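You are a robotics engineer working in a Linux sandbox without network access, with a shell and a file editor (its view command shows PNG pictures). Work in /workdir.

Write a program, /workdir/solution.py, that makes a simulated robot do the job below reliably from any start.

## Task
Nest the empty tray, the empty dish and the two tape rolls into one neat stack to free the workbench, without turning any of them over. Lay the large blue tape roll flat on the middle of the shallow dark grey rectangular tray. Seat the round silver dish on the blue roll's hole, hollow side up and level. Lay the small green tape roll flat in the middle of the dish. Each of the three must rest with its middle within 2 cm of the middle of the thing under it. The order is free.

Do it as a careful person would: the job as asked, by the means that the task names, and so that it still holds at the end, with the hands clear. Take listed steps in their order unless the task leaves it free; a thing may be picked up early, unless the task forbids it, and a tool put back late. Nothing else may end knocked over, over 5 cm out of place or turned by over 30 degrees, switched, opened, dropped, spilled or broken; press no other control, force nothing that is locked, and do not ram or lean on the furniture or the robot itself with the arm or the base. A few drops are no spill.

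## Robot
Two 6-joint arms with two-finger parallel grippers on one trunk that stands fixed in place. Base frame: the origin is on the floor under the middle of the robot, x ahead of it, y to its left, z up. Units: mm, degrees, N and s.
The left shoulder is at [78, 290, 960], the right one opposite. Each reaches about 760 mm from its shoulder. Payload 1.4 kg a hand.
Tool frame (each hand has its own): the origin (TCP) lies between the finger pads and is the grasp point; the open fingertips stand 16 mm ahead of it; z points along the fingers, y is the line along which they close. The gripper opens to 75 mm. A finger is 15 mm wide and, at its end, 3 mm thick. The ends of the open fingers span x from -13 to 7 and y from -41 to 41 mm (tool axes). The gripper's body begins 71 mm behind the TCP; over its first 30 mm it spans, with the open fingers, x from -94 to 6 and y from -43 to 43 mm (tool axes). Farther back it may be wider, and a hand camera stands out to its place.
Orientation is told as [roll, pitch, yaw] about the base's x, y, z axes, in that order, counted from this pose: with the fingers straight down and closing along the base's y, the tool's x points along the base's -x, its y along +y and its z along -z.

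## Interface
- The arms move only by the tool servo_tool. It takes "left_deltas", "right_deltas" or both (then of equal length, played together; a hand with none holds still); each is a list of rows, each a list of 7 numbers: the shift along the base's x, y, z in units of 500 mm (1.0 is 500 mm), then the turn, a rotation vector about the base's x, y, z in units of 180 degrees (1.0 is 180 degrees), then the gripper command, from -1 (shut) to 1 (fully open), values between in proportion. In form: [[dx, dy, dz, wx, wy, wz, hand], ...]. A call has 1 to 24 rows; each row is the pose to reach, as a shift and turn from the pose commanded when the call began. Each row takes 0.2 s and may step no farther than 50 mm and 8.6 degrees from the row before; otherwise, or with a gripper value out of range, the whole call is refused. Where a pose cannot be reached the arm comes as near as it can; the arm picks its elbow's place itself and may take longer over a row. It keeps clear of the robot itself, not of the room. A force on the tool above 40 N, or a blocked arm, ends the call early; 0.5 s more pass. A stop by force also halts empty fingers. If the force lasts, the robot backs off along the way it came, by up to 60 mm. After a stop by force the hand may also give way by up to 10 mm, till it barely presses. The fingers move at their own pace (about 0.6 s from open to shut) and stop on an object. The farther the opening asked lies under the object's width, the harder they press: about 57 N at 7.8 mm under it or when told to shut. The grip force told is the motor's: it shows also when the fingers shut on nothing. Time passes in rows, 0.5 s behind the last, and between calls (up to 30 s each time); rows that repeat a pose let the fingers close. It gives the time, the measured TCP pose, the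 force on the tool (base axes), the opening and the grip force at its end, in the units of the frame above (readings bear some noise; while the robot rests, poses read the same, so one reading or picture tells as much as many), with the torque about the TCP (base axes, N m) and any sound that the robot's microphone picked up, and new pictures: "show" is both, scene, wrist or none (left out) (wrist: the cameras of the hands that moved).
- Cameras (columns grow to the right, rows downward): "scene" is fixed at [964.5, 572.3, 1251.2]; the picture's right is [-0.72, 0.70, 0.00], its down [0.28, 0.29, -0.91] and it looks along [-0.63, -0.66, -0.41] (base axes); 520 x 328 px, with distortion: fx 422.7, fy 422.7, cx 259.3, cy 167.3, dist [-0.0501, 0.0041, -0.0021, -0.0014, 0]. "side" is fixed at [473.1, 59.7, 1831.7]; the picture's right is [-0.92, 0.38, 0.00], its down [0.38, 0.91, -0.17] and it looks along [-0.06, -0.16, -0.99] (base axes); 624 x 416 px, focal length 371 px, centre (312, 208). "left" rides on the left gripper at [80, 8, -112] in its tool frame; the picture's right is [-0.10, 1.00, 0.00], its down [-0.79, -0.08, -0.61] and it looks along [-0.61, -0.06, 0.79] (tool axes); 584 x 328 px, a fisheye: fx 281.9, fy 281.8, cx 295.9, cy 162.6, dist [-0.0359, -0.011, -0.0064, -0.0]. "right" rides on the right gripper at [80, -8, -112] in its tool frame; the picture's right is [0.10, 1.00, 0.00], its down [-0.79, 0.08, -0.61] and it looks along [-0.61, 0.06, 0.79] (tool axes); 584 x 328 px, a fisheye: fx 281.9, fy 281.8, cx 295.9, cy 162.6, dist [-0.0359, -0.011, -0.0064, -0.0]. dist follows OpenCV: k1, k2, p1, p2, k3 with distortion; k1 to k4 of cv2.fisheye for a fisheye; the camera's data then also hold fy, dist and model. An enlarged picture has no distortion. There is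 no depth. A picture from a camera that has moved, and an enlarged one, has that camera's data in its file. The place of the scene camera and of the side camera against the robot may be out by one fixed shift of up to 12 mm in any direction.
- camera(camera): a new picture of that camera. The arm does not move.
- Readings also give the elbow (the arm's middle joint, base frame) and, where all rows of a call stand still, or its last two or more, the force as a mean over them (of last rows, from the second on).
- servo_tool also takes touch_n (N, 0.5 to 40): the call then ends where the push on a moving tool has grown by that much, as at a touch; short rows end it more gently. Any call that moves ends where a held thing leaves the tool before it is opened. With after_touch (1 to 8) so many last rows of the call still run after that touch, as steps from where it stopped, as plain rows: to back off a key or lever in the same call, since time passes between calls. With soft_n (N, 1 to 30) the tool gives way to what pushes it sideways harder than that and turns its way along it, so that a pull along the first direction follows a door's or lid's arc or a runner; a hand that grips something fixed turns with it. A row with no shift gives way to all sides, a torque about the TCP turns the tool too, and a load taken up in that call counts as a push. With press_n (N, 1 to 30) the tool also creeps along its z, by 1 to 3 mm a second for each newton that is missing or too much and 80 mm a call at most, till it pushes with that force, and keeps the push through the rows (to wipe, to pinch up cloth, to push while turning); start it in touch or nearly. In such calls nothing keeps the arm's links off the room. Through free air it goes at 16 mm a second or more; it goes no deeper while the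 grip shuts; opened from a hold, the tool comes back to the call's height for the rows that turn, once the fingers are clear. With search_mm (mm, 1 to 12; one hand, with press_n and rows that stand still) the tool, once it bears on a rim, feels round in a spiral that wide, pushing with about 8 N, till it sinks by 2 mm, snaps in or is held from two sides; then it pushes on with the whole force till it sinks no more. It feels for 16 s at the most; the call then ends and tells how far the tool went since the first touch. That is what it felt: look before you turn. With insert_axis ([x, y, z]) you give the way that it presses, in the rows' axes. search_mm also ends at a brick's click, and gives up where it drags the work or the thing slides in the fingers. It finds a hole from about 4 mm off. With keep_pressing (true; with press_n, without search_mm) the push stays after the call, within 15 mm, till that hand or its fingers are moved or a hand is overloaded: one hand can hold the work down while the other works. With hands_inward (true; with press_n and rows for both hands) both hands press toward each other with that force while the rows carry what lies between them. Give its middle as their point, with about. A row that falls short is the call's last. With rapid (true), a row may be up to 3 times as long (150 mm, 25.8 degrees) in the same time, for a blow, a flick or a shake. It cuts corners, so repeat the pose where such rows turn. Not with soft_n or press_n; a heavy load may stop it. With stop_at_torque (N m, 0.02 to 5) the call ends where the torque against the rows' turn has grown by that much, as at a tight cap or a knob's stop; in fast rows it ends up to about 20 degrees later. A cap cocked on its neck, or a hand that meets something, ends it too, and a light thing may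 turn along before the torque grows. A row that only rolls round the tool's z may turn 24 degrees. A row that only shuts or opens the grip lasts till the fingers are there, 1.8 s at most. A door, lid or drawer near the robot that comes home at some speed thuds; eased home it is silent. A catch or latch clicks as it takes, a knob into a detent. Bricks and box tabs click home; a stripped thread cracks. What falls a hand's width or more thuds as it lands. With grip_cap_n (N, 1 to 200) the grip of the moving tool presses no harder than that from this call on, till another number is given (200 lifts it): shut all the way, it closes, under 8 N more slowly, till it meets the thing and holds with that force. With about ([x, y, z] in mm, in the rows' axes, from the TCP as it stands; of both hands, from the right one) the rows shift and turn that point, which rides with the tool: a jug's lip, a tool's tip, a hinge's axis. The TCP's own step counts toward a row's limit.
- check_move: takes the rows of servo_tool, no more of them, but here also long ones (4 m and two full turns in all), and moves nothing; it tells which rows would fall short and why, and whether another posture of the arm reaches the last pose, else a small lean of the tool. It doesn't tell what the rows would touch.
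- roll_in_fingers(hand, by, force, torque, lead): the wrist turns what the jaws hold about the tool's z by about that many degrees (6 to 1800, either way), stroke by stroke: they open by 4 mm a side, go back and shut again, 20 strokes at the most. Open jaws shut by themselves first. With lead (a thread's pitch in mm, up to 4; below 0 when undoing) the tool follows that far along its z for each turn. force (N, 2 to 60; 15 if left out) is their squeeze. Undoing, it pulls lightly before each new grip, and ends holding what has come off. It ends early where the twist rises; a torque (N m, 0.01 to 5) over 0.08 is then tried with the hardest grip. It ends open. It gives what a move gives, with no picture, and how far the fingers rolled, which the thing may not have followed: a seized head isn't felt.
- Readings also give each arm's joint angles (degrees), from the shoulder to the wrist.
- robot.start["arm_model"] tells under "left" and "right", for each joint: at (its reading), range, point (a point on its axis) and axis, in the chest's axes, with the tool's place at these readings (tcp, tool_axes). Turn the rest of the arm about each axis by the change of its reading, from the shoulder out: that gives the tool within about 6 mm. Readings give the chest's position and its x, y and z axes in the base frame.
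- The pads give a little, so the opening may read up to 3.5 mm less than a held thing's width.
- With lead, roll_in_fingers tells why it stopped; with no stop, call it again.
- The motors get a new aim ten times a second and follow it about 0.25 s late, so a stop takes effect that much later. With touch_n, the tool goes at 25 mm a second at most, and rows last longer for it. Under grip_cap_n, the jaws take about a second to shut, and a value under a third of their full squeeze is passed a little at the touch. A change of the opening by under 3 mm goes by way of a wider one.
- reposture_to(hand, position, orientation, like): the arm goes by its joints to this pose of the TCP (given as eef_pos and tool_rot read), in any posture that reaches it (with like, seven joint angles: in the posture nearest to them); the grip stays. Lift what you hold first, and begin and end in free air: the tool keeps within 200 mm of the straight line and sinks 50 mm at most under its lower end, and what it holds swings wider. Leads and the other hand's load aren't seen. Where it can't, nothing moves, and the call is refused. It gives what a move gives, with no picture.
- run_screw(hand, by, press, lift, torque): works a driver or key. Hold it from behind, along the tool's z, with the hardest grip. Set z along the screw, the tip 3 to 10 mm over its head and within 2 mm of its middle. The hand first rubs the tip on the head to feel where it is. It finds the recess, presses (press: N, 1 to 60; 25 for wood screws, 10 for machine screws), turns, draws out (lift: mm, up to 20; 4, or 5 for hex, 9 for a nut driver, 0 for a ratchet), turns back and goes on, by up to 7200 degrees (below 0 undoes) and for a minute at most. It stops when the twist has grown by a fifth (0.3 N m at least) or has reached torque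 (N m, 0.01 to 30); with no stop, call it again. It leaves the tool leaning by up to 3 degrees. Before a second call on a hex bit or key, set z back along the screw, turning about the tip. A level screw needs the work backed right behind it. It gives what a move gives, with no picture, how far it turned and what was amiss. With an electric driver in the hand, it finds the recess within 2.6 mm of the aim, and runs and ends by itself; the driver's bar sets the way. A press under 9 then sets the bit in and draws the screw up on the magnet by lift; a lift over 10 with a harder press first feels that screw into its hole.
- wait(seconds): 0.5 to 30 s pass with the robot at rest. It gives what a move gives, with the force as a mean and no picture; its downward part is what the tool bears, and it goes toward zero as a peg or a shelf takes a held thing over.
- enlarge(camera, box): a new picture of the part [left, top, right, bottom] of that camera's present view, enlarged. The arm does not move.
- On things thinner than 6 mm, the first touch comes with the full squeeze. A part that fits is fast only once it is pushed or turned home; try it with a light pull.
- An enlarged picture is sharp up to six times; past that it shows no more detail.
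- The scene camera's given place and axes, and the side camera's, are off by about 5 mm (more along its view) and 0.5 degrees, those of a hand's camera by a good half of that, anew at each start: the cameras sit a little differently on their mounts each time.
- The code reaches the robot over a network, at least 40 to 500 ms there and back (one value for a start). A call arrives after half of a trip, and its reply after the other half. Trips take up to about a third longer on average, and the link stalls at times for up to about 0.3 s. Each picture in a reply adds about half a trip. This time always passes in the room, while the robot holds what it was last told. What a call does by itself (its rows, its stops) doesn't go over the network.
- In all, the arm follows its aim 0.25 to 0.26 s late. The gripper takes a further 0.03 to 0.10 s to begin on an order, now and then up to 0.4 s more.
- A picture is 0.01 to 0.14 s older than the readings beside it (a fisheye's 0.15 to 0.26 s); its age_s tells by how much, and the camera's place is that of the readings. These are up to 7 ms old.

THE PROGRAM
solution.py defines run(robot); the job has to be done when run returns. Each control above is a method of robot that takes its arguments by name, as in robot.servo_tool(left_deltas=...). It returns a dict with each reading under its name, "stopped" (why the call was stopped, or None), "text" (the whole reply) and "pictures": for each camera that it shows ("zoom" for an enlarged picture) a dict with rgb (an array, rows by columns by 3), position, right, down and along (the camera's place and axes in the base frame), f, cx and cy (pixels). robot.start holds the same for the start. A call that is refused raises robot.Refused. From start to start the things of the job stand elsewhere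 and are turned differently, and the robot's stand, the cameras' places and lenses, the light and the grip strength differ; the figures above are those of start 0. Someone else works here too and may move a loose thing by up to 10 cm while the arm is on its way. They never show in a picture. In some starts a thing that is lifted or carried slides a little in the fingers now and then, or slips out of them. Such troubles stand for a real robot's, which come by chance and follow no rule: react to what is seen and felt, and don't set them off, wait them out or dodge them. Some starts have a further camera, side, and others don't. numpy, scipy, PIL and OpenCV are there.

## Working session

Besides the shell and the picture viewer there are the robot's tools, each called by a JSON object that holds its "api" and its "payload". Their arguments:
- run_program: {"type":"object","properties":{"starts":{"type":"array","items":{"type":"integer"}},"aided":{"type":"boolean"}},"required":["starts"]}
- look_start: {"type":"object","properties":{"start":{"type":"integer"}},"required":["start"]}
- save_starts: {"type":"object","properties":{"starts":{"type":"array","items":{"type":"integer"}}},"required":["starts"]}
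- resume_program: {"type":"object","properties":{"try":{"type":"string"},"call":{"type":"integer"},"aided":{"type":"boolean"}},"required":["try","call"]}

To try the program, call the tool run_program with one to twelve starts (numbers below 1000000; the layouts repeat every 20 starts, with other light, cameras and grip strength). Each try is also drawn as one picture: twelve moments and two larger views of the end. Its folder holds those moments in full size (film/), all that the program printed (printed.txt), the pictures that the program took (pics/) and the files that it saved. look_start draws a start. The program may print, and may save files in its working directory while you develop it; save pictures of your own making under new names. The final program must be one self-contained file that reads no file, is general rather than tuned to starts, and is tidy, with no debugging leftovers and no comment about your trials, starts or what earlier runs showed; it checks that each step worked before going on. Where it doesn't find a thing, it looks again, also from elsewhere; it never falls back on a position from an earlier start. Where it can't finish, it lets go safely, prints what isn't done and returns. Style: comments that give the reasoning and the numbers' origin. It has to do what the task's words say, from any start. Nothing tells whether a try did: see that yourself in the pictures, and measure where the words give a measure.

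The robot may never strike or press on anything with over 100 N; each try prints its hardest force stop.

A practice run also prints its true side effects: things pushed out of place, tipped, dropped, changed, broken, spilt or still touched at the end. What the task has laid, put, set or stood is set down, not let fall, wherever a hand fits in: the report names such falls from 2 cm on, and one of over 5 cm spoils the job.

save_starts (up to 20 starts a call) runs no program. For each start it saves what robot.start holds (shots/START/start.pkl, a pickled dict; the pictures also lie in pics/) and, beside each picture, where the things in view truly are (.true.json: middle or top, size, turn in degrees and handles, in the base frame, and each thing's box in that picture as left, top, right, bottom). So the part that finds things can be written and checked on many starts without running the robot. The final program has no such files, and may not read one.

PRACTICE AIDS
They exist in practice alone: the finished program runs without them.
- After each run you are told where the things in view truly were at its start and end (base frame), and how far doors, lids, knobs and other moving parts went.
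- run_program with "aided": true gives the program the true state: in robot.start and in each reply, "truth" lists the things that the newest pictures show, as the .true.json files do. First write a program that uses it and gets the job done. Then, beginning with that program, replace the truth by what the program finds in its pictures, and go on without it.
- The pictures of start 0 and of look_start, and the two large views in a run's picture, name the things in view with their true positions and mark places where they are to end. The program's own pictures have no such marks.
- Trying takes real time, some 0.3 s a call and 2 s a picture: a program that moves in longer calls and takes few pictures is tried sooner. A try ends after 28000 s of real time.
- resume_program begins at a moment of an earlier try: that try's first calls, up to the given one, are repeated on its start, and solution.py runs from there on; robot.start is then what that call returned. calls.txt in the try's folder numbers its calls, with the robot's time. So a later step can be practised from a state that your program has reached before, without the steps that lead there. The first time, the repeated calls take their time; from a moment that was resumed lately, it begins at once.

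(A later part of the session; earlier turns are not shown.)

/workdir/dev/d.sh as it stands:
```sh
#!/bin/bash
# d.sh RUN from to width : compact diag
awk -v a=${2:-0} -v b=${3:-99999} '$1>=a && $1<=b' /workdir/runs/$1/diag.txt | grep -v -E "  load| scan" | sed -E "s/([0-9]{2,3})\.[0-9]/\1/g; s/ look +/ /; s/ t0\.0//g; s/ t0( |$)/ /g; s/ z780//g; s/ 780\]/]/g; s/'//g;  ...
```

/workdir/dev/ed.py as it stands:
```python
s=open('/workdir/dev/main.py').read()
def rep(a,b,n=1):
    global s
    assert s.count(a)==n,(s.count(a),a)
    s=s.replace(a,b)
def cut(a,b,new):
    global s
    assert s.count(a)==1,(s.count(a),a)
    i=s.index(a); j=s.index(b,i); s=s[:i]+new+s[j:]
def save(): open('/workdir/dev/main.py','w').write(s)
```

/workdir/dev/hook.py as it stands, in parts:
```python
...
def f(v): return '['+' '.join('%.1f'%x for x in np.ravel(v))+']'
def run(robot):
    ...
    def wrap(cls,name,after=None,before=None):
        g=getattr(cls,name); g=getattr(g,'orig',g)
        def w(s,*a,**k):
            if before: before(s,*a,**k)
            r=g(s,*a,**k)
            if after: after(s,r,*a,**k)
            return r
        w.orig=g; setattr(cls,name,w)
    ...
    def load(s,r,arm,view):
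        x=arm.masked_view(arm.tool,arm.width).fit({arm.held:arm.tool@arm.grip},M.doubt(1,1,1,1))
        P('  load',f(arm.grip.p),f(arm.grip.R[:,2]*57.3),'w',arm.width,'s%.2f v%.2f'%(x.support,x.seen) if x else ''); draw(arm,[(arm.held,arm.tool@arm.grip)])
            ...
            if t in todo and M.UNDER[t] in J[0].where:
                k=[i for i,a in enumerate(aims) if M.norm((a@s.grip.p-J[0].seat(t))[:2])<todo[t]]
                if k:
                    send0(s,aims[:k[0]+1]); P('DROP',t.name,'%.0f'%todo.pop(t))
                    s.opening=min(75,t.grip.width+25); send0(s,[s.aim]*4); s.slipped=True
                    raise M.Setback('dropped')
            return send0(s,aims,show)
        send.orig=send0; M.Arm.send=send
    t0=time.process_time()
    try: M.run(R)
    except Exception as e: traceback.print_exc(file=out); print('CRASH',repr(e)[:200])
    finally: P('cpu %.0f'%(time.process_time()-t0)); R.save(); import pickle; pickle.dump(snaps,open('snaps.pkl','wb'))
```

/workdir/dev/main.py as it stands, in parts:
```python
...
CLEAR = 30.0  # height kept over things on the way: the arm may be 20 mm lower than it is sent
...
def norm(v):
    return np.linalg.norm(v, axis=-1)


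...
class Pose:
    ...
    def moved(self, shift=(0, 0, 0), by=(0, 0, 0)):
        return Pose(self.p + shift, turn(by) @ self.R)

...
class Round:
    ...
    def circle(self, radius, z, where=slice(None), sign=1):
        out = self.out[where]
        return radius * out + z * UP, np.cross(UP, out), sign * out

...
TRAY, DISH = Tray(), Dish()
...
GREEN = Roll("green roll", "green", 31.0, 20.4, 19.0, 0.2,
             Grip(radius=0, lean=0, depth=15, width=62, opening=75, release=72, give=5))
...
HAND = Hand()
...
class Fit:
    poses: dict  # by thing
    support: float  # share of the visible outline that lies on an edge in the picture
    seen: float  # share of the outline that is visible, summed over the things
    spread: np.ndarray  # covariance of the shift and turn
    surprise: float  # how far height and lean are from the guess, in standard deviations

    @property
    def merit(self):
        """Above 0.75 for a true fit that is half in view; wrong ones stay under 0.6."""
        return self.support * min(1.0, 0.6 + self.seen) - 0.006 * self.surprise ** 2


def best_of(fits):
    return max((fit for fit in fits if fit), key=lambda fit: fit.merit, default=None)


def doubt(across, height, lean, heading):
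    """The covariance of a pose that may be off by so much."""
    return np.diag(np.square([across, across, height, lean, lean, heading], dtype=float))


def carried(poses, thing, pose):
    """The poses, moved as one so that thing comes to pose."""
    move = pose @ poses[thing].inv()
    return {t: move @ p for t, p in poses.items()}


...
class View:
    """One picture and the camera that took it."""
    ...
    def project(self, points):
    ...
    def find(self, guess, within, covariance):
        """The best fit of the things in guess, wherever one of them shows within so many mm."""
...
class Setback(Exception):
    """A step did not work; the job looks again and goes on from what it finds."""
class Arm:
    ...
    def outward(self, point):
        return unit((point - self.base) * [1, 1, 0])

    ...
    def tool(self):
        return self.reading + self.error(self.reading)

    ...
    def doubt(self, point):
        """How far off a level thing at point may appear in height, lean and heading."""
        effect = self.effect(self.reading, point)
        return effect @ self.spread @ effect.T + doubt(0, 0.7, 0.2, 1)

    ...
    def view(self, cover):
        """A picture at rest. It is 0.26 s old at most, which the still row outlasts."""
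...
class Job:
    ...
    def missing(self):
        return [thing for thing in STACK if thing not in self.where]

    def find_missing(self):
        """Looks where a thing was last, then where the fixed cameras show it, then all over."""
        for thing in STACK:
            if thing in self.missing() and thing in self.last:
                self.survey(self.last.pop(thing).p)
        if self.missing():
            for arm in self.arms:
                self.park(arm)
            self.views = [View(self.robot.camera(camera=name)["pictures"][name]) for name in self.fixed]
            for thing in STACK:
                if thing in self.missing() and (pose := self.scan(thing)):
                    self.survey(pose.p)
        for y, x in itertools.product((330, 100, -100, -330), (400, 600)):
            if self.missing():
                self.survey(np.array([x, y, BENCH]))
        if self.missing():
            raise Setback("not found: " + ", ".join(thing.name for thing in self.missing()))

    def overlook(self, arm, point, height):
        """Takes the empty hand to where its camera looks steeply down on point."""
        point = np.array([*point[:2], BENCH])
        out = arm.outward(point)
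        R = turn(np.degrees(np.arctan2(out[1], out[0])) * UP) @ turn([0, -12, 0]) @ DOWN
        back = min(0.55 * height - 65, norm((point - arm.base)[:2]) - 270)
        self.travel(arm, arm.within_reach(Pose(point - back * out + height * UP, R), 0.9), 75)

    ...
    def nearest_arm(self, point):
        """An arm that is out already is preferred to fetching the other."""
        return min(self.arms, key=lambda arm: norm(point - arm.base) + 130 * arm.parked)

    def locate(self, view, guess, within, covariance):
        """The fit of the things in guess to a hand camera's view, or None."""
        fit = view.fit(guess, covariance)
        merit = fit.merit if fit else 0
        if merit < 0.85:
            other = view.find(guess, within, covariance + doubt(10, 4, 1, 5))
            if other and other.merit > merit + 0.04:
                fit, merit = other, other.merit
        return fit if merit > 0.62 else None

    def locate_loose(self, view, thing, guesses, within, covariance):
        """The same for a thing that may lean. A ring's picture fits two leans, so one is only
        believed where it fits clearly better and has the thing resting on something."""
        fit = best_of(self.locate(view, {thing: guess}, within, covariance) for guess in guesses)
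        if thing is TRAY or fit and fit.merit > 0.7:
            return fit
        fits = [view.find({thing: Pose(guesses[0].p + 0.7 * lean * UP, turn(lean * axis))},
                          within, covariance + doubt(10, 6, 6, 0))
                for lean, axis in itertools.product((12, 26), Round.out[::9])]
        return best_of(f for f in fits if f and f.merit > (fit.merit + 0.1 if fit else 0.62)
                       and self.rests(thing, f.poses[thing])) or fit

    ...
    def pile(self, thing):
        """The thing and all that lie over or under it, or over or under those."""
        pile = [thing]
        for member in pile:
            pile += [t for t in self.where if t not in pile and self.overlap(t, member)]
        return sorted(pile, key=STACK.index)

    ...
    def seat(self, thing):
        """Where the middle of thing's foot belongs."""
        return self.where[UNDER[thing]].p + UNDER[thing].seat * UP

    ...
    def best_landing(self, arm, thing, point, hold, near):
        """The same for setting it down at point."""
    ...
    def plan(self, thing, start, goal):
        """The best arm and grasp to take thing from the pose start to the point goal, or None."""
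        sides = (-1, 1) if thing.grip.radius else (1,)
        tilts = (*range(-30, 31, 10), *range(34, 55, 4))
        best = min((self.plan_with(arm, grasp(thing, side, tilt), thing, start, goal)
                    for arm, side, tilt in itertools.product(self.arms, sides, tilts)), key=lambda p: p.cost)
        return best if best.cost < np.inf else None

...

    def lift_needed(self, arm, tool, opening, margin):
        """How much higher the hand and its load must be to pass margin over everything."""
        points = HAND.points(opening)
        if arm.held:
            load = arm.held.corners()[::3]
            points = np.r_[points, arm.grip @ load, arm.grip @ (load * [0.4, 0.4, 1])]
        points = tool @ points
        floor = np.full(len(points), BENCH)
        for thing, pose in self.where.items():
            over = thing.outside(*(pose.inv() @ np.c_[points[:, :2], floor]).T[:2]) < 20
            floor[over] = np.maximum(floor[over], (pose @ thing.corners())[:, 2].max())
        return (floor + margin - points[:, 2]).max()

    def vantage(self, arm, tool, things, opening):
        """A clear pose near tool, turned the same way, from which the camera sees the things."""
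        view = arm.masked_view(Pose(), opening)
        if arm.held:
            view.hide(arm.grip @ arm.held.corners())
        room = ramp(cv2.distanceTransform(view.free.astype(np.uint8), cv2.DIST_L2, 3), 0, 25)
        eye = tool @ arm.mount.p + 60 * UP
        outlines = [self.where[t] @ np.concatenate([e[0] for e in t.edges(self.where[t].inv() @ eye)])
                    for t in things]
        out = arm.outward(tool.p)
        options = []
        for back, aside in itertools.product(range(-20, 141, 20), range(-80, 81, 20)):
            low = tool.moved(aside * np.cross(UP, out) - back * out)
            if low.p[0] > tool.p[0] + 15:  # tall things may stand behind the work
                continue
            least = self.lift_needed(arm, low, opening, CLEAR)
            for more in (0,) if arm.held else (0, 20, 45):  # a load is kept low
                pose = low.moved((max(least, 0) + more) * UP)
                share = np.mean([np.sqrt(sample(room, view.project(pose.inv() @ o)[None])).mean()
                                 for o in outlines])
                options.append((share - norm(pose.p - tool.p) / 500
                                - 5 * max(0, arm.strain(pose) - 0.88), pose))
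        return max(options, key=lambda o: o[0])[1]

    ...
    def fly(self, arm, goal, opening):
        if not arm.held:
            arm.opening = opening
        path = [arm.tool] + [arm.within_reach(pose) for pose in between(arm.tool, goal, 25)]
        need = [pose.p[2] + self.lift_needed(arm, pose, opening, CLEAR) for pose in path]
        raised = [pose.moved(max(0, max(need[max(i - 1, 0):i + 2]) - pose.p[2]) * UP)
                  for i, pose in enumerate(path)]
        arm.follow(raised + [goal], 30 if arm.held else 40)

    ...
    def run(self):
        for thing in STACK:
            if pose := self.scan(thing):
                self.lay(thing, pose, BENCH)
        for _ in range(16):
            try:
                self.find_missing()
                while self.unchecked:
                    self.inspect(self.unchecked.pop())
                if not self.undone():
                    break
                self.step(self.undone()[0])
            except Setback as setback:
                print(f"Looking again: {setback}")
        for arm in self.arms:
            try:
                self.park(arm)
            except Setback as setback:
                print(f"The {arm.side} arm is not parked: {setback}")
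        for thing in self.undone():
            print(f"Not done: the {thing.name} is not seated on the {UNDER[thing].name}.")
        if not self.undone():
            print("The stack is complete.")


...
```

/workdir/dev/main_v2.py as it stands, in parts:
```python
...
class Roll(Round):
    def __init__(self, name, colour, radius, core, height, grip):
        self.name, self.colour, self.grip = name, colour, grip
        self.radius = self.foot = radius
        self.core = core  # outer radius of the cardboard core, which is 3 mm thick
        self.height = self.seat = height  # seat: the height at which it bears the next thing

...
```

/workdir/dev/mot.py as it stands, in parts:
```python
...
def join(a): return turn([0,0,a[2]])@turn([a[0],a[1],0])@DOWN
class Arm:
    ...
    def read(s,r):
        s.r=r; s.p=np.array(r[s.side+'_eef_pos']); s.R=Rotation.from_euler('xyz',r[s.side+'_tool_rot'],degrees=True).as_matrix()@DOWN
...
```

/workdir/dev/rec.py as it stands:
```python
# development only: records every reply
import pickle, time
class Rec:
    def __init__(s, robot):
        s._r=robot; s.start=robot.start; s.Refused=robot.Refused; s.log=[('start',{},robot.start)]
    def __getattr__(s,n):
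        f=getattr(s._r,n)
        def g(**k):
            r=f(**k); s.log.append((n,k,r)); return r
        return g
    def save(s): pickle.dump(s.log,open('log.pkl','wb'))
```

{"api": "run_program", "payload": {"starts": [60,61,62,63,65,66,68,71], "aided": true}}

```text
start 60: the program ran to its end; ended at 549 s after 303 calls; force stops 0; side effects: none; picture: runs/017_start60/film.png
truly, at the start (base frame, mm): masking tape middle [616.0, -214.0, 792.0], turned -88.0 degrees; antistatic tray middle [615.0, 18.0, 788.0], turned 108.0 degrees; screw dish middle [487.0, 263.0, 794.0], turned 53.0 degrees; insulating tape middle [401.0, -61.0, 789.0], turned 170.0 degrees; spare eight-pin plug middle [608.0, -446.0, 785.0], turned -90.0 degrees; six-pin plug middle [610.0, -540.0, 785.0], turned -90.0 degrees; two-pin plug middle [611.0, -556.0, 785.0], turned -90.0 degrees; spare plug lead middle [641.0, -490.0, 784.0]; spare plug lead middle [644.0, -488.0, 783.0]; spare plug lead middle [646.0, -487.0, 782.0]; spare plug lead middle [648.0, -485.0, 782.0]
truly, at the end (base frame, mm): masking tape middle [620.0, 13.0, 798.0], turned -21.0 degrees; antistatic tray middle [615.0, 17.0, 788.0], turned 108.0 degrees; screw dish middle [583.0, 89.0, 812.0], turned 80.0 degrees; insulating tape middle [401.0, -61.0, 789.0], turned 170.0 degrees; spare eight-pin plug middle [608.0, -446.0, 785.0], turned -90.0 degrees; six-pin plug middle [610.0, -540.0, 785.0], turned -90.0 degrees; wall plug middle [660.0, 370.0, 835.0], turned -90.0 degrees; spare plug lead middle [641.0, -490.0, 784.0]; spare plug lead middle [644.0, -488.0, 783.0]; spare plug lead middle [646.0, -487.0, 782.0]; spare plug lead middle [648.0, -485.0, 782.0]
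truly, parts that move: bench socket switch turns from -12 (shut) to 12 (open) degrees: -12 at the start, -12 to -12 on the way, -12 at the end; power supply switch turns from -12 (shut) to 12 (open) degrees: -12 at the start, -12 to -12 on the way, -12 at the end; spare plug latch turns from 0 (shut) to 14 (open) degrees: -0 at the start, -0 to -0 on the way, -0 at the end; six-pin plug latch turns from 0 (shut) to 14 (open) degrees: -0 at the start, -0 to -0 on the way, -0 at the end
Looking again: dropped
Looking again: the dish lies elsewhere than planned
Looking again: dropped
Looking again: the dish is not where it was
Looking again: the dish is not where it was
Looking again: the dish is not where it was
Looking again: the dish is not where it was
Looking again: the dish is not where it was
Looking again: the dish is not where it was
Looking again: the dish is not where it was
Looking again: the dish is not where it was
Looking again: the dish is not where it was
Looking again: the dish is not where it was
Looking again: the dish is not where it was
Looking again: the dish is not where it was
Not done: the dish is not seated on the blue roll.
Not done: the green roll is not seated on the dish.

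start 61: the program ran to its end; ended at 300 s after 174 calls; force stops 0; side effects: none; picture: runs/017_start61/film.png
truly, at the start (base frame, mm): masking tape middle [564.0, -246.0, 792.0], turned -24.0 degrees; antistatic tray middle [530.0, -2.0, 788.0], turned -174.0 degrees; screw dish middle [418.0, 284.0, 794.0], turned -11.0 degrees; insulating tape middle [375.0, -156.0, 789.0], turned -130.0 degrees; six-pin plug middle [610.0, -490.0, 785.0], turned -90.0 degrees; two-pin plug middle [611.0, -506.0, 785.0], turned -90.0 degrees; spare plug latch middle [610.0, -396.0, 792.0], turned to -0.0 degrees (shut 0.0, open 14.0); spare eight-pin plug middle [608.0, -396.0, 785.0], turned -90.0 degrees; usb stick middle [605.0, -615.0, 784.0], turned -160.0 degrees; spare plug lead middle [641.0, -440.0, 784.0]; spare plug lead middle [644.0, -438.0, 783.0]; spare plug lead middle [646.0, -437.0, 782.0]; spare plug lead middle [648.0, -435.0, 782.0]
truly, at the end (base frame, mm): masking tape middle [532.0, -4.0, 798.0], turned 53.0 degrees; antistatic tray middle [530.0, -2.0, 788.0], turned -174.0 degrees; screw dish middle [531.0, -4.0, 825.0], turned -11.0 degrees; insulating tape middle [533.0, -3.0, 826.0], turned -25.0 degrees; spare plug latch middle [610.0, -396.0, 792.0], turned to -0.0 degrees (shut 0.0, open 14.0); spare eight-pin plug middle [608.0, -396.0, 785.0], turned -90.0 degrees; six-pin plug middle [610.0, -490.0, 785.0], turned -90.0 degrees; two-pin plug middle [611.0, -506.0, 785.0], turned -90.0 degrees; wall plug middle [660.0, 420.0, 835.0], turned -90.0 degrees; spare plug lead middle [641.0, -440.0, 784.0]; spare plug lead middle [644.0, -438.0, 783.0]; spare plug lead middle [646.0, -437.0, 782.0]; spare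 plug lead middle [648.0, -435.0, 782.0]; usb stick middle [605.0, -615.0, 784.0], turned -160.0 degrees
truly, parts that move: spare plug latch turns from 0 (shut) to 14 (open) degrees: -0 at the start, -0 to -0 on the way, -0 at the end; power supply switch turns from -12 (shut) to 12 (open) degrees: -12 at the start, -12 to -12 on the way, -12 at the end; six-pin plug latch turns from 0 (shut) to 14 (open) degrees: -0 at the start, -0 to -0 on the way, -0 at the end; bench socket switch turns from -12 (shut) to 12 (open) degrees: -12 at the start, -12 to -12 on the way, -12 at the end
Looking again: dropped
Looking again: dropped
Looking again: dropped
The stack is complete.

start 62: the program ran to its end; ended at 925 s after 401 calls; force stops 0; side effects: insulating tape tipped; insulating tape was dropped, not set down; insulating tape doesn't lie flat; picture: runs/017_start62/film.png
truly, at the start (base frame, mm): masking tape middle [591.0, -165.0, 792.0], turned 128.0 degrees; antistatic tray middle [490.0, 120.0, 788.0], turned 79.0 degrees; screw dish middle [504.0, 396.0, 794.0], turned 49.0 degrees; insulating tape middle [541.0, -15.0, 789.0], turned -177.0 degrees; six-pin plug middle [610.0, -440.0, 785.0], turned -90.0 degrees; two-pin plug middle [611.0, -456.0, 785.0], turned -90.0 degrees; spare eight-pin plug middle [608.0, -346.0, 785.0], turned -90.0 degrees; usb stick middle [606.0, -565.0, 784.0], turned -160.0 degrees; spare plug lead middle [642.0, -390.0, 784.0]; spare plug lead middle [644.0, -388.0, 783.0]; spare plug lead middle [646.0, -387.0, 782.0]; spare plug lead middle [648.0, -385.0, 782.0]; mains lead middle [711.0, 257.0, 790.0]; wall plug middle [660.0, 470.0, 835.0], turned -90.0 degrees
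truly, at the end (base frame, mm): masking tape middle [491.0, 118.0, 798.0], turned 169.0 degrees; antistatic tray middle [490.0, 121.0, 788.0], turned 79.0 degrees; screw dish middle [491.0, 118.0, 825.0], turned 3.0 degrees; insulating tape middle [479.0, 38.0, 811.0], turned 175.0 degrees; six-pin plug middle [610.0, -440.0, 785.0], turned -90.0 degrees; two-pin plug middle [611.0, -456.0, 785.0], turned -90.0 degrees; spare eight-pin plug middle [608.0, -346.0, 785.0], turned -90.0 degrees; usb stick middle [606.0, -565.0, 784.0], turned -160.0 degrees; wall plug middle [660.0, 470.0, 835.0], turned -90.0 degrees; spare plug lead middle [642.0, -390.0, 784.0]; spare plug lead middle [644.0, -388.0, 783.0]; spare plug lead middle [646.0, -387.0, 782.0]; spare plug lead middle [648.0, -385.0, 782.0]
truly, parts that move: power supply switch turns from -12 (shut) to 12 (open) degrees: -12 at the start, -12 to -12 on the way, -12 at the end; spare plug latch turns from 0 (shut) to 14 (open) degrees: -0 at the start, -0 to -0 on the way, -0 at the end; bench socket switch turns from -12 (shut) to 12 (open) degrees: -12 at the start, -12 to -12 on the way, -12 at the end; six-pin plug latch turns from 0 (shut) to 14 (open) degrees: -0 at the start, -0 to -0 on the way, -0 at the end
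Looking again: dropped
Looking again: dropped
Looking again: dropped
Looking again: not found: green roll
Looking again: not found: green roll
Looking again: not found: green roll
Looking again: not found: green roll
Looking again: not found: green roll
Looking again: not found: green roll
Looking again: not found: green roll
Looking again: not found: green roll
Looking again: not found: green roll
Looking again: not found: green roll
Looking again: not found: green roll
Not done: the green roll is not seated on the dish.

start 63: the program ran to its end; ended at 322 s after 186 calls; force stops 0; side effects: insulating tape tipped; picture: runs/017_start63/film.png
truly, at the start (base frame, mm): masking tape middle [577.0, -329.0, 792.0], turned 86.0 degrees; antistatic tray middle [607.0, -49.0, 788.0], turned -76.0 degrees; screw dish middle [396.0, 90.0, 794.0], turned 170.0 degrees; insulating tape middle [344.0, -101.0, 789.0], turned 139.0 degrees; six-pin plug middle [610.0, -540.0, 785.0], turned -90.0 degrees; spare eight-pin plug middle [608.0, -446.0, 785.0], turned -90.0 degrees; two-pin plug middle [611.0, -556.0, 785.0], turned -90.0 degrees
truly, at the end (base frame, mm): masking tape middle [605.0, -55.0, 798.0], turned 141.0 degrees; antistatic tray middle [602.0, -51.0, 788.0], turned -76.0 degrees; screw dish middle [604.0, -56.0, 825.0], turned 147.0 degrees; insulating tape middle [606.0, -56.0, 826.0], turned -80.0 degrees; spare eight-pin plug middle [608.0, -446.0, 785.0], turned -90.0 degrees; six-pin plug middle [610.0, -540.0, 785.0], turned -90.0 degrees; two-pin plug middle [611.0, -556.0, 785.0], turned -90.0 degrees; wall plug middle [660.0, 370.0, 835.0], turned -90.0 degrees; spare plug lead middle [641.0, -490.0,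 784.0]; spare plug lead middle [644.0, -488.0, 783.0]; spare plug lead middle [646.0, -487.0, 782.0]
truly, parts that move: bench socket switch turns from -12 (shut) to 12 (open) degrees: -12 at the start, -12 to -12 on the way, -12 at the end; spare plug latch turns from 0 (shut) to 14 (open) degrees: -0 at the start, -0 to -0 on the way, -0 at the end; six-pin plug latch turns from 0 (shut) to 14 (open) degrees: -0 at the start, -0 to -0 on the way, -0 at the end; power supply switch turns from -12 (shut) to 12 (open) degrees: -12 at the start, -12 to -12 on the way, -12 at the end
Looking again: dropped
Looking again: dropped
Looking again: the green roll lies elsewhere than planned
Looking again: dropped
The stack is complete.

start 65: the program ran to its end; ended at 272 s after 178 calls; force stops 0; side effects: none; picture: runs/017_start65/film.png
truly, at the start (base frame, mm): masking tape middle [599.0, -122.0, 792.0], turned -60.0 degrees; antistatic tray middle [386.0, 100.0, 788.0], turned 72.0 degrees; screw dish middle [384.0, 416.0, 794.0], turned 118.0 degrees; insulating tape middle [420.0, -45.0, 789.0], turned 22.0 degrees; six-pin plug middle [560.0, -440.0, 785.0], turned -90.0 degrees; two-pin plug middle [561.0, -456.0, 785.0], turned -90.0 degrees; spare plug latch middle [560.0, -346.0, 792.0], turned to -0.0 degrees (shut 0.0, open 14.0); spare eight-pin plug middle [558.0, -346.0, 785.0], turned -90.0 degrees; usb stick middle [556.0, -565.0, 784.0], turned -160.0 degrees; spare plug lead middle [592.0, -390.0, 784.0]; spare plug lead middle [594.0, -388.0, 783.0]; spare plug lead middle [596.0, -387.0, 782.0]; spare plug lead middle [598.0, -385.0, 782.0]; mains lead middle [661.0, 257.0, 790.0]; wall plug middle [610.0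, 470.0, 835.0], turned -90.0 degrees
truly, at the end (base frame, mm): masking tape middle [386.0, 100.0, 798.0], turned -75.0 degrees; antistatic tray middle [386.0, 100.0, 788.0], turned 72.0 degrees; screw dish middle [386.0, 101.0, 825.0], turned 106.0 degrees; insulating tape middle [386.0, 100.0, 826.0], turned -26.0 degrees; six-pin plug middle [560.0, -440.0, 785.0], turned -90.0 degrees; spare plug latch middle [560.0, -346.0, 792.0], turned to -0.0 degrees (shut 0.0, open 14.0); spare eight-pin plug middle [558.0, -346.0, 785.0], turned -90.0 degrees; usb stick middle [556.0, -565.0, 784.0], turned -160.0 degrees; wall plug middle [610.0, 470.0, 835.0], turned -90.0 degrees; spare plug lead middle [592.0, -390.0, 784.0]; spare plug lead middle [594.0, -388.0, 783.0]; spare plug lead middle [596.0, -387.0, 782.0]; spare plug lead middle [598.0, -385.0, 782.0]
truly, parts that move: spare plug latch turns from 0 (shut) to 14 (open) degrees: -0 at the start, -0 to -0 on the way, -0 at the end; power supply switch turns from -12 (shut) to 12 (open) degrees: -12 at the start, -12 to -12 on the way, -12 at the end; bench socket switch turns from -12 (shut) to 12 (open) degrees: -12 at the start, -12 to -12 on the way, -12 at the end; six-pin plug latch turns from 0 (shut) to 14 (open) degrees: -0 at the start, -0 to -0 on the way, -0 at the end
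Looking again: dropped
Looking again: dropped
Looking again: dropped
The stack is complete.

start 66: the program ran to its end; ended at 735 s after 308 calls; force stops 0; side effects: insulating tape tipped; insulating tape doesn't lie flat; picture: runs/017_start66/film.png
truly, at the start (base frame, mm): masking tape middle [607.0, -229.0, 792.0], turned -59.0 degrees; antistatic tray middle [566.0, 106.0, 788.0], turned 37.0 degrees; screw dish middle [418.0, 356.0, 794.0], turned -66.0 degrees; insulating tape middle [530.0, -73.0, 789.0], turned -30.0 degrees; six-pin plug middle [660.0, -440.0, 785.0], turned -90.0 degrees; two-pin plug middle [661.0, -456.0, 785.0], turned -90.0 degrees
truly, at the end (base frame, mm): masking tape middle [569.0, 101.0, 798.0], turned -52.0 degrees; antistatic tray middle [568.0, 103.0, 788.0], turned 37.0 degrees; screw dish middle [570.0, 101.0, 825.0], turned -74.0 degrees; insulating tape middle [511.0, 54.0, 810.0], turned -51.0 degrees
truly, parts that move: power supply switch turns from -12 (shut) to 12 (open) degrees: -12 at the start, -12 to -12 on the way, -12 at the end; bench socket switch turns from -12 (shut) to 12 (open) degrees: -12 at the start, -12 to -12 on the way, -12 at the end; spare plug latch turns from 0 (shut) to 14 (open) degrees: -0 at the start, -0 to -0 on the way, -0 at the end; six-pin plug latch turns from 0 (shut) to 14 (open) degrees: -0 at the start, -0 to -0 on the way, -0 at the end
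Looking again: the blue roll lies elsewhere than planned
Looking again: dropped
Looking again: the left arm reaches less far than planned
Looking again: dropped
Looking again: the dish is not where it was
Looking again: the dish is not where it was
Looking again: the dish is not where it was
Looking again: the dish is not where it was
Looking again: dropped
Looking again: not found: green roll
Looking again: not found: green roll
Looking again: not found: green roll
Looking again: not found: green roll
Looking again: not found: green roll
Not done: the green roll is not seated on the dish.

start 68: the program ran to its end; ended at 224 s after 135 calls; force stops 0; side effects: none; picture: runs/017_start68/film.png
truly, at the start (base frame, mm): masking tape middle [579.0, -133.0, 792.0], turned -124.0 degrees; antistatic tray middle [394.0, 67.0, 788.0], turned 103.0 degrees; screw dish middle [464.0, 343.0, 794.0], turned -30.0 degrees; insulating tape middle [353.0, -117.0, 789.0], turned 68.0 degrees; spare eight-pin plug middle [608.0, -396.0, 785.0], turned -90.0 degrees; six-pin plug middle [610.0, -490.0, 785.0], turned -90.0 degrees; two-pin plug middle [611.0, -506.0, 785.0], turned -90.0 degrees; spare plug lead middle [641.0, -440.0, 784.0]; spare plug lead middle [644.0, -438.0, 783.0]; spare plug lead middle [646.0, -437.0, 782.0]; spare plug lead middle [648.0, -435.0, 782.0]; usb stick middle [605.0, -615.0, 784.0], turned -160.0 degrees
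truly, at the end (base frame, mm): masking tape middle [395.0, 67.0, 798.0], turned -94.0 degrees; antistatic tray middle [394.0, 67.0, 788.0], turned 103.0 degrees; screw dish middle [394.0, 65.0, 825.0], turned -29.0 degrees; insulating tape middle [385.0, 54.0, 826.0], turned 72.0 degrees; spare eight-pin plug middle [608.0, -396.0, 785.0], turned -90.0 degrees; six-pin plug middle [610.0, -490.0, 785.0], turned -90.0 degrees; two-pin plug middle [611.0, -506.0, 785.0], turned -90.0 degrees; wall plug middle [660.0, 420.0, 835.0], turned -90.0 degrees; spare plug lead middle [641.0, -440.0, 784.0]; spare plug lead middle [644.0, -438.0, 783.0]; spare plug lead middle [646.0, -437.0, 782.0]; spare plug lead middle [648.0, -435.0, 782.0]; usb stick middle [605.0, -615.0, 784.0], turned -160.0 degrees
truly, parts that move: power supply switch turns from -12 (shut) to 12 (open) degrees: -12 at the start, -12 to -12 on the way, -12 at the end; bench socket switch turns from -12 (shut) to 12 (open) degrees: -12 at the start, -12 to -12 on the way, -12 at the end
Looking again: dropped
Looking again: dropped
Looking again: dropped
The stack is complete.

start 71: the program ran to its end; ended at 237 s after 142 calls; force stops 0; side effects: none; picture: runs/017_start71/film.png
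truly, at the start (base frame, mm): masking tape middle [405.0, -258.0, 792.0], turned 158.0 degrees; antistatic tray middle [565.0, -12.0, 788.0], turned 32.0 degrees; screw dish middle [514.0, 294.0, 794.0], turned -5.0 degrees; insulating tape middle [381.0, -4.0, 789.0], turned 113.0 degrees; wall plug middle [660.0, 370.0, 835.0], turned -90.0 degrees; spare eight-pin plug middle [608.0, -446.0, 785.0], turned -90.0 degrees; six-pin plug middle [610.0, -540.0, 785.0], turned -90.0 degrees; two-pin plug middle [611.0, -556.0, 785.0], turned -90.0 degrees; mains lead middle [711.0, 157.0, 790.0]; spare plug lead middle [641.0, -490.0, 784.0]; spare plug lead middle [644.0, -488.0, 783.0]; spare plug lead middle [646.0, -487.0, 782.0]; spare plug lead middle [648.0, -485.0, 782.0]; usb stick middle [605.0, -665.0, 784.0], turned -160.0 degrees
truly, at the end (base frame, mm): masking tape middle [568.0, -12.0, 798.0], turned 172.0 degrees; antistatic tray middle [565.0, -12.0, 788.0], turned 32.0 degrees; screw dish middle [567.0, -14.0, 825.0], turned 8.0 degrees; insulating tape middle [558.0, -3.0, 826.0], turned 136.0 degrees; spare eight-pin plug middle [608.0, -446.0, 785.0], turned -90.0 degrees; six-pin plug middle [610.0, -540.0, 785.0], turned -90.0 degrees; wall plug middle [660.0, 370.0, 835.0], turned -90.0 degrees; spare plug lead middle [641.0, -490.0, 784.0]; spare plug lead middle [646.0, -487.0, 782.0]; spare plug lead middle [648.0, -485.0, 782.0]
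truly, parts that move: power supply switch turns from -12 (shut) to 12 (open) degrees: -12 at the start, -12 to -12 on the way, -12 at the end; bench socket switch turns from -12 (shut) to 12 (open) degrees: -12 at the start, -12 to -12 on the way, -12 at the end; spare plug latch turns from 0 (shut) to 14 (open) degrees: -0 at the start, -0 to -0 on the way, -0 at the end
Looking again: dropped
Looking again: dropped
Looking again: dropped
The stack is complete.
```

```bash
cd /workdir/dev && ./d.sh 017_start60 0 400 200 | grep -A9 "DROP dish"; ./d.sh 017_start66 0 400 200 | grep -A22 "DROP dish"; cat ov.py
```

```text
88 DROP dish 48
89 SETBACK dropped
93 survey [596 56 844] {di: [585 81 798]t25T[583 89] z763 t25}
95 l F de[1.4 -0.3 0.2 1.6] t+b+d:82/164/0.4 t+b:68/63/0.7 d:91/94/0.5 | di [586 84 800] t24 T[583 89] z763 t25 
95 SHIFT dish left cost 0.7 [-31 -9.0 2.8] head 56 None
97 l F de[0.2 -0.1 0.1 0.2] t+b+d:88/157/0.7 t+b:88/86/0.2 d:87/70/0.5 | di [583 80 799] t23 T[583 89] z763 t25 
101 l C de[-0.1 0.0 0.0 0.1] t+b+d:85/99/0.2 t+b:85/28/0.1 d:74/81/0.1 | di [585 80 799] t24 T[583 89] z763 t25 
106 l C NO de[-0.4 0.0 0.0 0.0] t+b+d:66/96/0.3 t+b:87/27/0.3 d:- | di [585 80 799] t24 T[583 89] z763 t25 
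106 SETBACK the dish is not where it was
109 survey [585 80 799] {di: [585 83 800]t25T[583 89] z763 t25}
88 DROP dish 58
89 SETBACK dropped
93 survey [527 145 837] {di: [516 163 800]t26T[511 167] z768 t26}
95 l F de[-1.2 -0.2 0.1 -0.0] t+b+d:78/154/0.6 t+b:65/77/0.3 d:86/78/0.2 | di [516 164 800] t26 T[511 167] z768 t26 
95 SHIFT dish left cost 0.7 [-31 -9.0 2.8] head 0 None
97 l F de[0.6 -0.1 -0.1 0.0] t+b+d:80/114/1.0 t+b:95/17/0.2 d:70/100/0.4 | di [517 161 801] t26 T[511 167] z768 t26 
101 l C de[-0.3 0.0 -0.1 -0.0] t+b+d:76/92/0.3 t+b:- d:66/86/0.1 | di [517 160 801] t25 T[511 167] z768 t26 
105 l C NO de[0.2 0.0 -0.1 -0.0] t+b+d:64/91/0.4 t+b:93/12/0.2 d:- | di [517 160 801] t25 T[511 167] z768 t26 
105 SETBACK the dish is not where it was
108 survey [517 160 801] {di: [516 162 799]t26T[511 167] z768 t26}
110 l F de[-1.4 -0.0 0.2 0.0] t+b+d:82/162/1.1 t+b:68/83/0.5 d:91/79/0.2 | di [516 164 799] t26 T[511 167] z768 t26 
110 SHIFT dish left cost 0.7 [-31 -9.0 2.8] head 0 None
112 l F de[0.3 -0.1 0.0 0.0] t+b+d:89/111/1.4 t+b:100/16/0.1 d:80/100/0.7 | di [518 160 801] t26 T[511 167] z768 t26 
116 l C de[0.0 -0.0 -0.2 -0.2] t+b+d:75/91/0.3 t+b:- d:65/85/0.1 | di [517 160 801] t25 T[511 167] z768 t26 
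120 l C NO de[0.1 0.1 -0.1 0.0] t+b+d:62/92/0.5 t+b:93/14/0.3 d:- | di [518 160 801] t25 T[511 167] z768 t26 
120 SETBACK the dish is not where it was
123 survey [518 160 801] {di: [516 162 798]t26T[511 167] z768 t26}
125 l F de[-0.2 -0.7 0.1 0.5] t+b+d:79/164/1.2 t+b:70/84/0.8 d:89/80/0.3 | di [516 163 799] t26 T[511 167] z768 t26 
125 SHIFT dish left cost 0.7 [-31 -9.0 2.8] head 0 None
127 l F NO de[-0.7 0.1 0.1 0.0] t+b+d:65/112/1.2 t+b:95/17/0.2 d:- | di [522 156 799] t26 T[511 167] z768 t26 
127 SETBACK the dish is not where it was
130 survey [522 156 799] {di: [515 161 797]t26T[511 167] z768 t26}
133 l F de[-0.5 -0.4 0.1 -0.2] t+b+d:81/163/2.3 t+b:78/86/0.5 d:89/79/0.3 | di [516 161 798] t27 T[511 167] z768 t26 
import cv2,numpy as np,sys,glob
sel=set(map(int,sys.argv[2:])); ims=[]
for f in sorted(glob.glob(sys.argv[1]+'/o[0-9]*.png')):
    i=int(f[-7:-4])
    if sel and i not in sel: continue
    o=cv2.imread(f); o=o if sel and len(sel)<=6 else cv2.resize(o,(365,205),interpolation=cv2.INTER_AREA); cv2.putText(o,str(i),(2,14),0,0.5,(0,255,255),1); ims.append(o)
n=min(len(ims),3) if sel and len(sel)<=6 else 5
while len(ims)%n: ims.append(ims[0]*0)
cv2.imwrite('/workdir/dev/a.png',np.vstack([np.hstack(ims[r:r+n]) for r in range(0,len(ims),n)]))
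```

```bash
cd /workdir/dev && python3 ov.py ../runs/017_start60 101 106 && cp a.png b.png && python3 ov.py ../runs/017_start66 105 127 && python3 -c "
import cv2,numpy as np
cv2.imwrite('a.png',np.vstack([cv2.imread('b.png'),cv2.imread('a.png')]))"
```

```text
(no output)
```

View /workdir/dev/a.png

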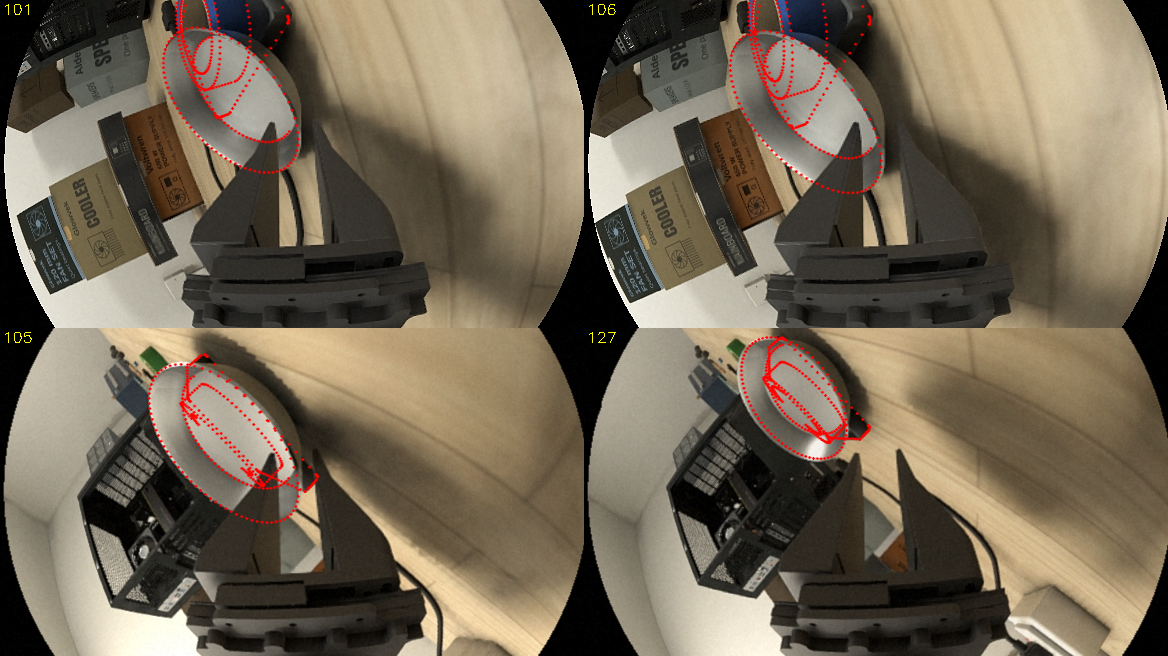

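```bash
cd /workdir/dev && python3 - <<'E'
import re,glob,numpy as np
# true height of the load's foot at the first look with a load, against what was planned
for n,ref in (('bl',826),('di',841),('gr',867)):
    z=[int(m.group(1))-ref for f in glob.glob('../runs/01[356]_*/diag.txt') for l in open(f) if ' F ' in l and (m:=re.search(r'H %s .* z(\d+)'%n,l))]
    print(n,sorted(z))
E
python3 - <<'E'
from ed import *
rep('''        fit = view.fit(guess, covariance)
        merit = fit.merit if fit else 0
        if merit < 0.85:
            other = view.find(guess, within, covariance + doubt(10, 4, 1, 5))
            if other and other.merit > merit + 0.04:
                fit, merit = other, other.merit
        return fit if merit > 0.62 else None
''','''        fit = view.fit(guess, covariance)
        merit = fit.merit if fit else 0
        if merit < 0.85:
            other = view.find(guess, within, covariance + doubt(10, 4, 1, 5))
            if other and other.merit > max(merit + 0.04, Fit.SURE):
                return other
        # The dish's rim shows badly against the grey room, so less will do where it was expected.
        expected = fit and DISH in guess and norm(fit.poses[DISH].p - guess[DISH].p) < 8
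        return fit if merit > (0.45 if expected else Fit.SURE) else None
''')
rep('''        return best_of(f for f in fits if f and f.merit > (fit.merit + 0.1 if fit else 0.62)
''','''        return best_of(f for f in fits if f and f.merit > max(fit.merit + 0.1 if fit else 0, Fit.SURE)
''')
rep('''    surprise: float  # how far height and lean are from the guess, in standard deviations

    @property
    def merit(self):
        """Above 0.75 for a true fit that is half in view; wrong ones stay under 0.6."""
''','''    surprise: float  # how far height and lean are from the guess, in standard deviations
    SURE = 0.62  # a true fit that is half in view has a merit above 0.7, a wrong one under 0.6

    @property
    def merit(self):
''')
rep('''            if low.p[0] > tool.p[0] + 15:  # tall things may stand behind the work
                continue
            least = self.lift_needed(arm, low, opening, CLEAR)
''','''            if low.p[0] > tool.p[0] + 15:  # tall things may stand behind the work
                continue
            if arm.held is GREEN and 0 < np.hypot(back, aside) < 110:  # on the rim it would tumble
                continue
            least = self.lift_needed(arm, low, opening)
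''')
rep('''    def lift_needed(self, arm, tool, opening, margin):
        """How much higher the hand and its load must be to pass margin over everything."""
        points = HAND.points(opening)
        if arm.held:
''','''    def lift_needed(self, arm, tool, opening):
        """How much higher the hand and its load must be to pass safely over everything."""
        points, margin = HAND.points(opening), CLEAR
        if arm.held:
            margin = 20 + 6 * arm.held.weight  # the arm's height is known by now, but for its sag
''')
rep('self.lift_needed(arm, pose, opening, CLEAR)','self.lift_needed(arm, pose, opening)')
save()
E
grep -n "weight" main.py | head
```

```text
bl [-12, -12, -9, -8, -8, -5, -4, -4, -4, -4, -4, -4, -3, -3, -3, -3, -3, -2, -1, -1, 0, 0, 0, 0, 1, 1, 2]
di [-21, -17, -16, -15, -15, -13, -12, -10, -10, -9, -7, -6, -6, -5, -5, -4, -4, -4, -4, -3, -3, -2, -2, -1, 1, 1, 1]
gr [-7, -7, -5, -4, -4, -4, -3, -2, -2, -2, -2, -1, 0, 0, 0, 0, 0, 0, 0, 1, 1, 2, 2, 2, 2, 3, 3]
125:    def __init__(self, name, colour, radius, core, height, weight, grip):
126:        self.name, self.colour, self.weight, self.grip = name, colour, weight, grip
152:    radius, foot, height, seat, core, weight = 62.0, 47.5, 26.0, 6.0, 0.0, 1.6
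440:                weight = found / (1 + ((miss - slope @ change) / (0.4 * reach)) ** 2) ** 2 / 2 ** 2
441:                spread = np.linalg.inv(slope.T * weight @ slope + prior)
442:                change = spread @ (slope.T @ (weight * miss) + prior @ back)
646:            lack = (self.sag + self.PER_LOAD * lever * (self.held.weight if self.held else 0)
1058:            margin = 20 + 6 * arm.held.weight  # the arm's height is known by now, but for its sag
```

```bash
cd /workdir/dev && python3 - <<'E'
import pickle, numpy as np, cv2, main as M
S=pickle.load(open('../shots/5/start.pkl','rb'))
class R: start=S
J=M.Job(R)
ims=[]
goals=[]
J.travel=lambda arm,g,o: goals.append((arm.side,g))
for y in (330,100,-100,-330):
    p=np.array([600,y,780.]); J.overlook(J.nearest_arm(p),p,190)
for n in ('side','scene'):
    v=M.View(S['pictures'][n]); im=S['pictures'][n]['rgb'][:,:,::-1].copy()
    for s,g in goals:
        P=g@M.HAND.points(75)
        if n=='side': print(s,g.p.round(),P[:,0].max().round())
        for u in v.project(P): cv2.circle(im,tuple(u.round().astype(int)),1,(0,0,255),-1)
        P[:,2]=780
        for u in v.project(P): cv2.circle(im,tuple(u.round().astype(int)),1,(0,255,0),-1)
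    ims.append(cv2.resize(im,(round(im.shape[1]*416/im.shape[0]),416)))
cv2.imwrite('a.png',np.hstack(ims))
E
```

```text
left [525. 326. 970.] 607.0
left [496. 138. 970.] 591.0
right [ 495. -139.  970.] 590.0
right [ 525. -326.  970.] 607.0
```

View /workdir/dev/a.png

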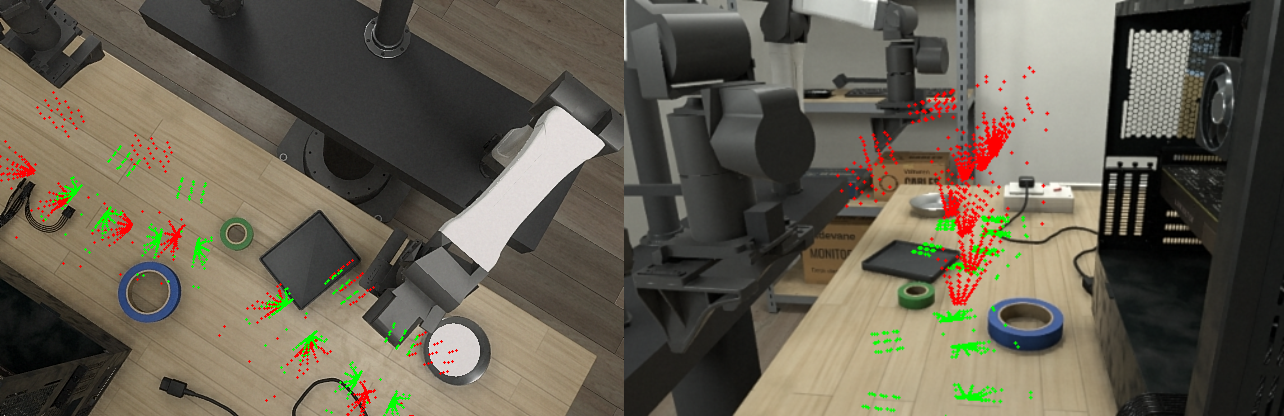

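```bash
cd /workdir/dev && python3 - <<'E'
from ed import *
rep('20 + 6 * arm.held.weight','20 + 8 * arm.held.weight')
rep('''        if self.missing():
            raise Setback("not found: " + ", ".join(thing.name for thing in self.missing()))

''','''
''')
rep('''                self.find_missing()
                while''','''                for _ in range(2):  # the second search knows the arms' errors from the first
                    self.find_missing()
                if self.missing():
                    print("Not found: " + ", ".join(thing.name for thing in self.missing()))
                    break
                while''')
rep('''        self.name, self.colour, self.weight, self.grip = name, colour, weight, grip
''','''        self.name, self.colour, self.grip = name, colour, grip
        self.weight = weight  # in N, from how far the arm sags under it
''')
save()
s=open('hook.py').read()
s=s.replace("    t0=time.process_time()\n","""    rng2=np.random.default_rng(int(abs(sum(R.start['right_eef_pos']))*10)); done=set()
    def fool(s,thing,plan):
        if thing in done or not os.path.exists('/workdir/dev/fool'): return
        done.add(thing); pile=s.pile(M.TRAY); a=rng2.uniform(0,6.28); d=rng2.uniform(30,100)
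        v=d*np.array([np.cos(a),np.sin(a),0]); o=plan.arm.outward(s.where[M.TRAY].p)
        if s.best_landing(plan.arm,thing,s.seat(thing)+v,plan.grasp,plan.heading)[0]==np.inf: v=-v
        s.where.update(M.carried({t:s.where[t] for t in pile},M.TRAY,s.where[M.TRAY].moved(v,[0,0,rng2.uniform(-25,25)]))); P('FOOL',f(v))
    wrap(M.Job,'place',before=fool)
    t0=time.process_time()
""")
open('hook.py','w').write(s)
E
rm drop; touch fool
```

```text
(no output)
```

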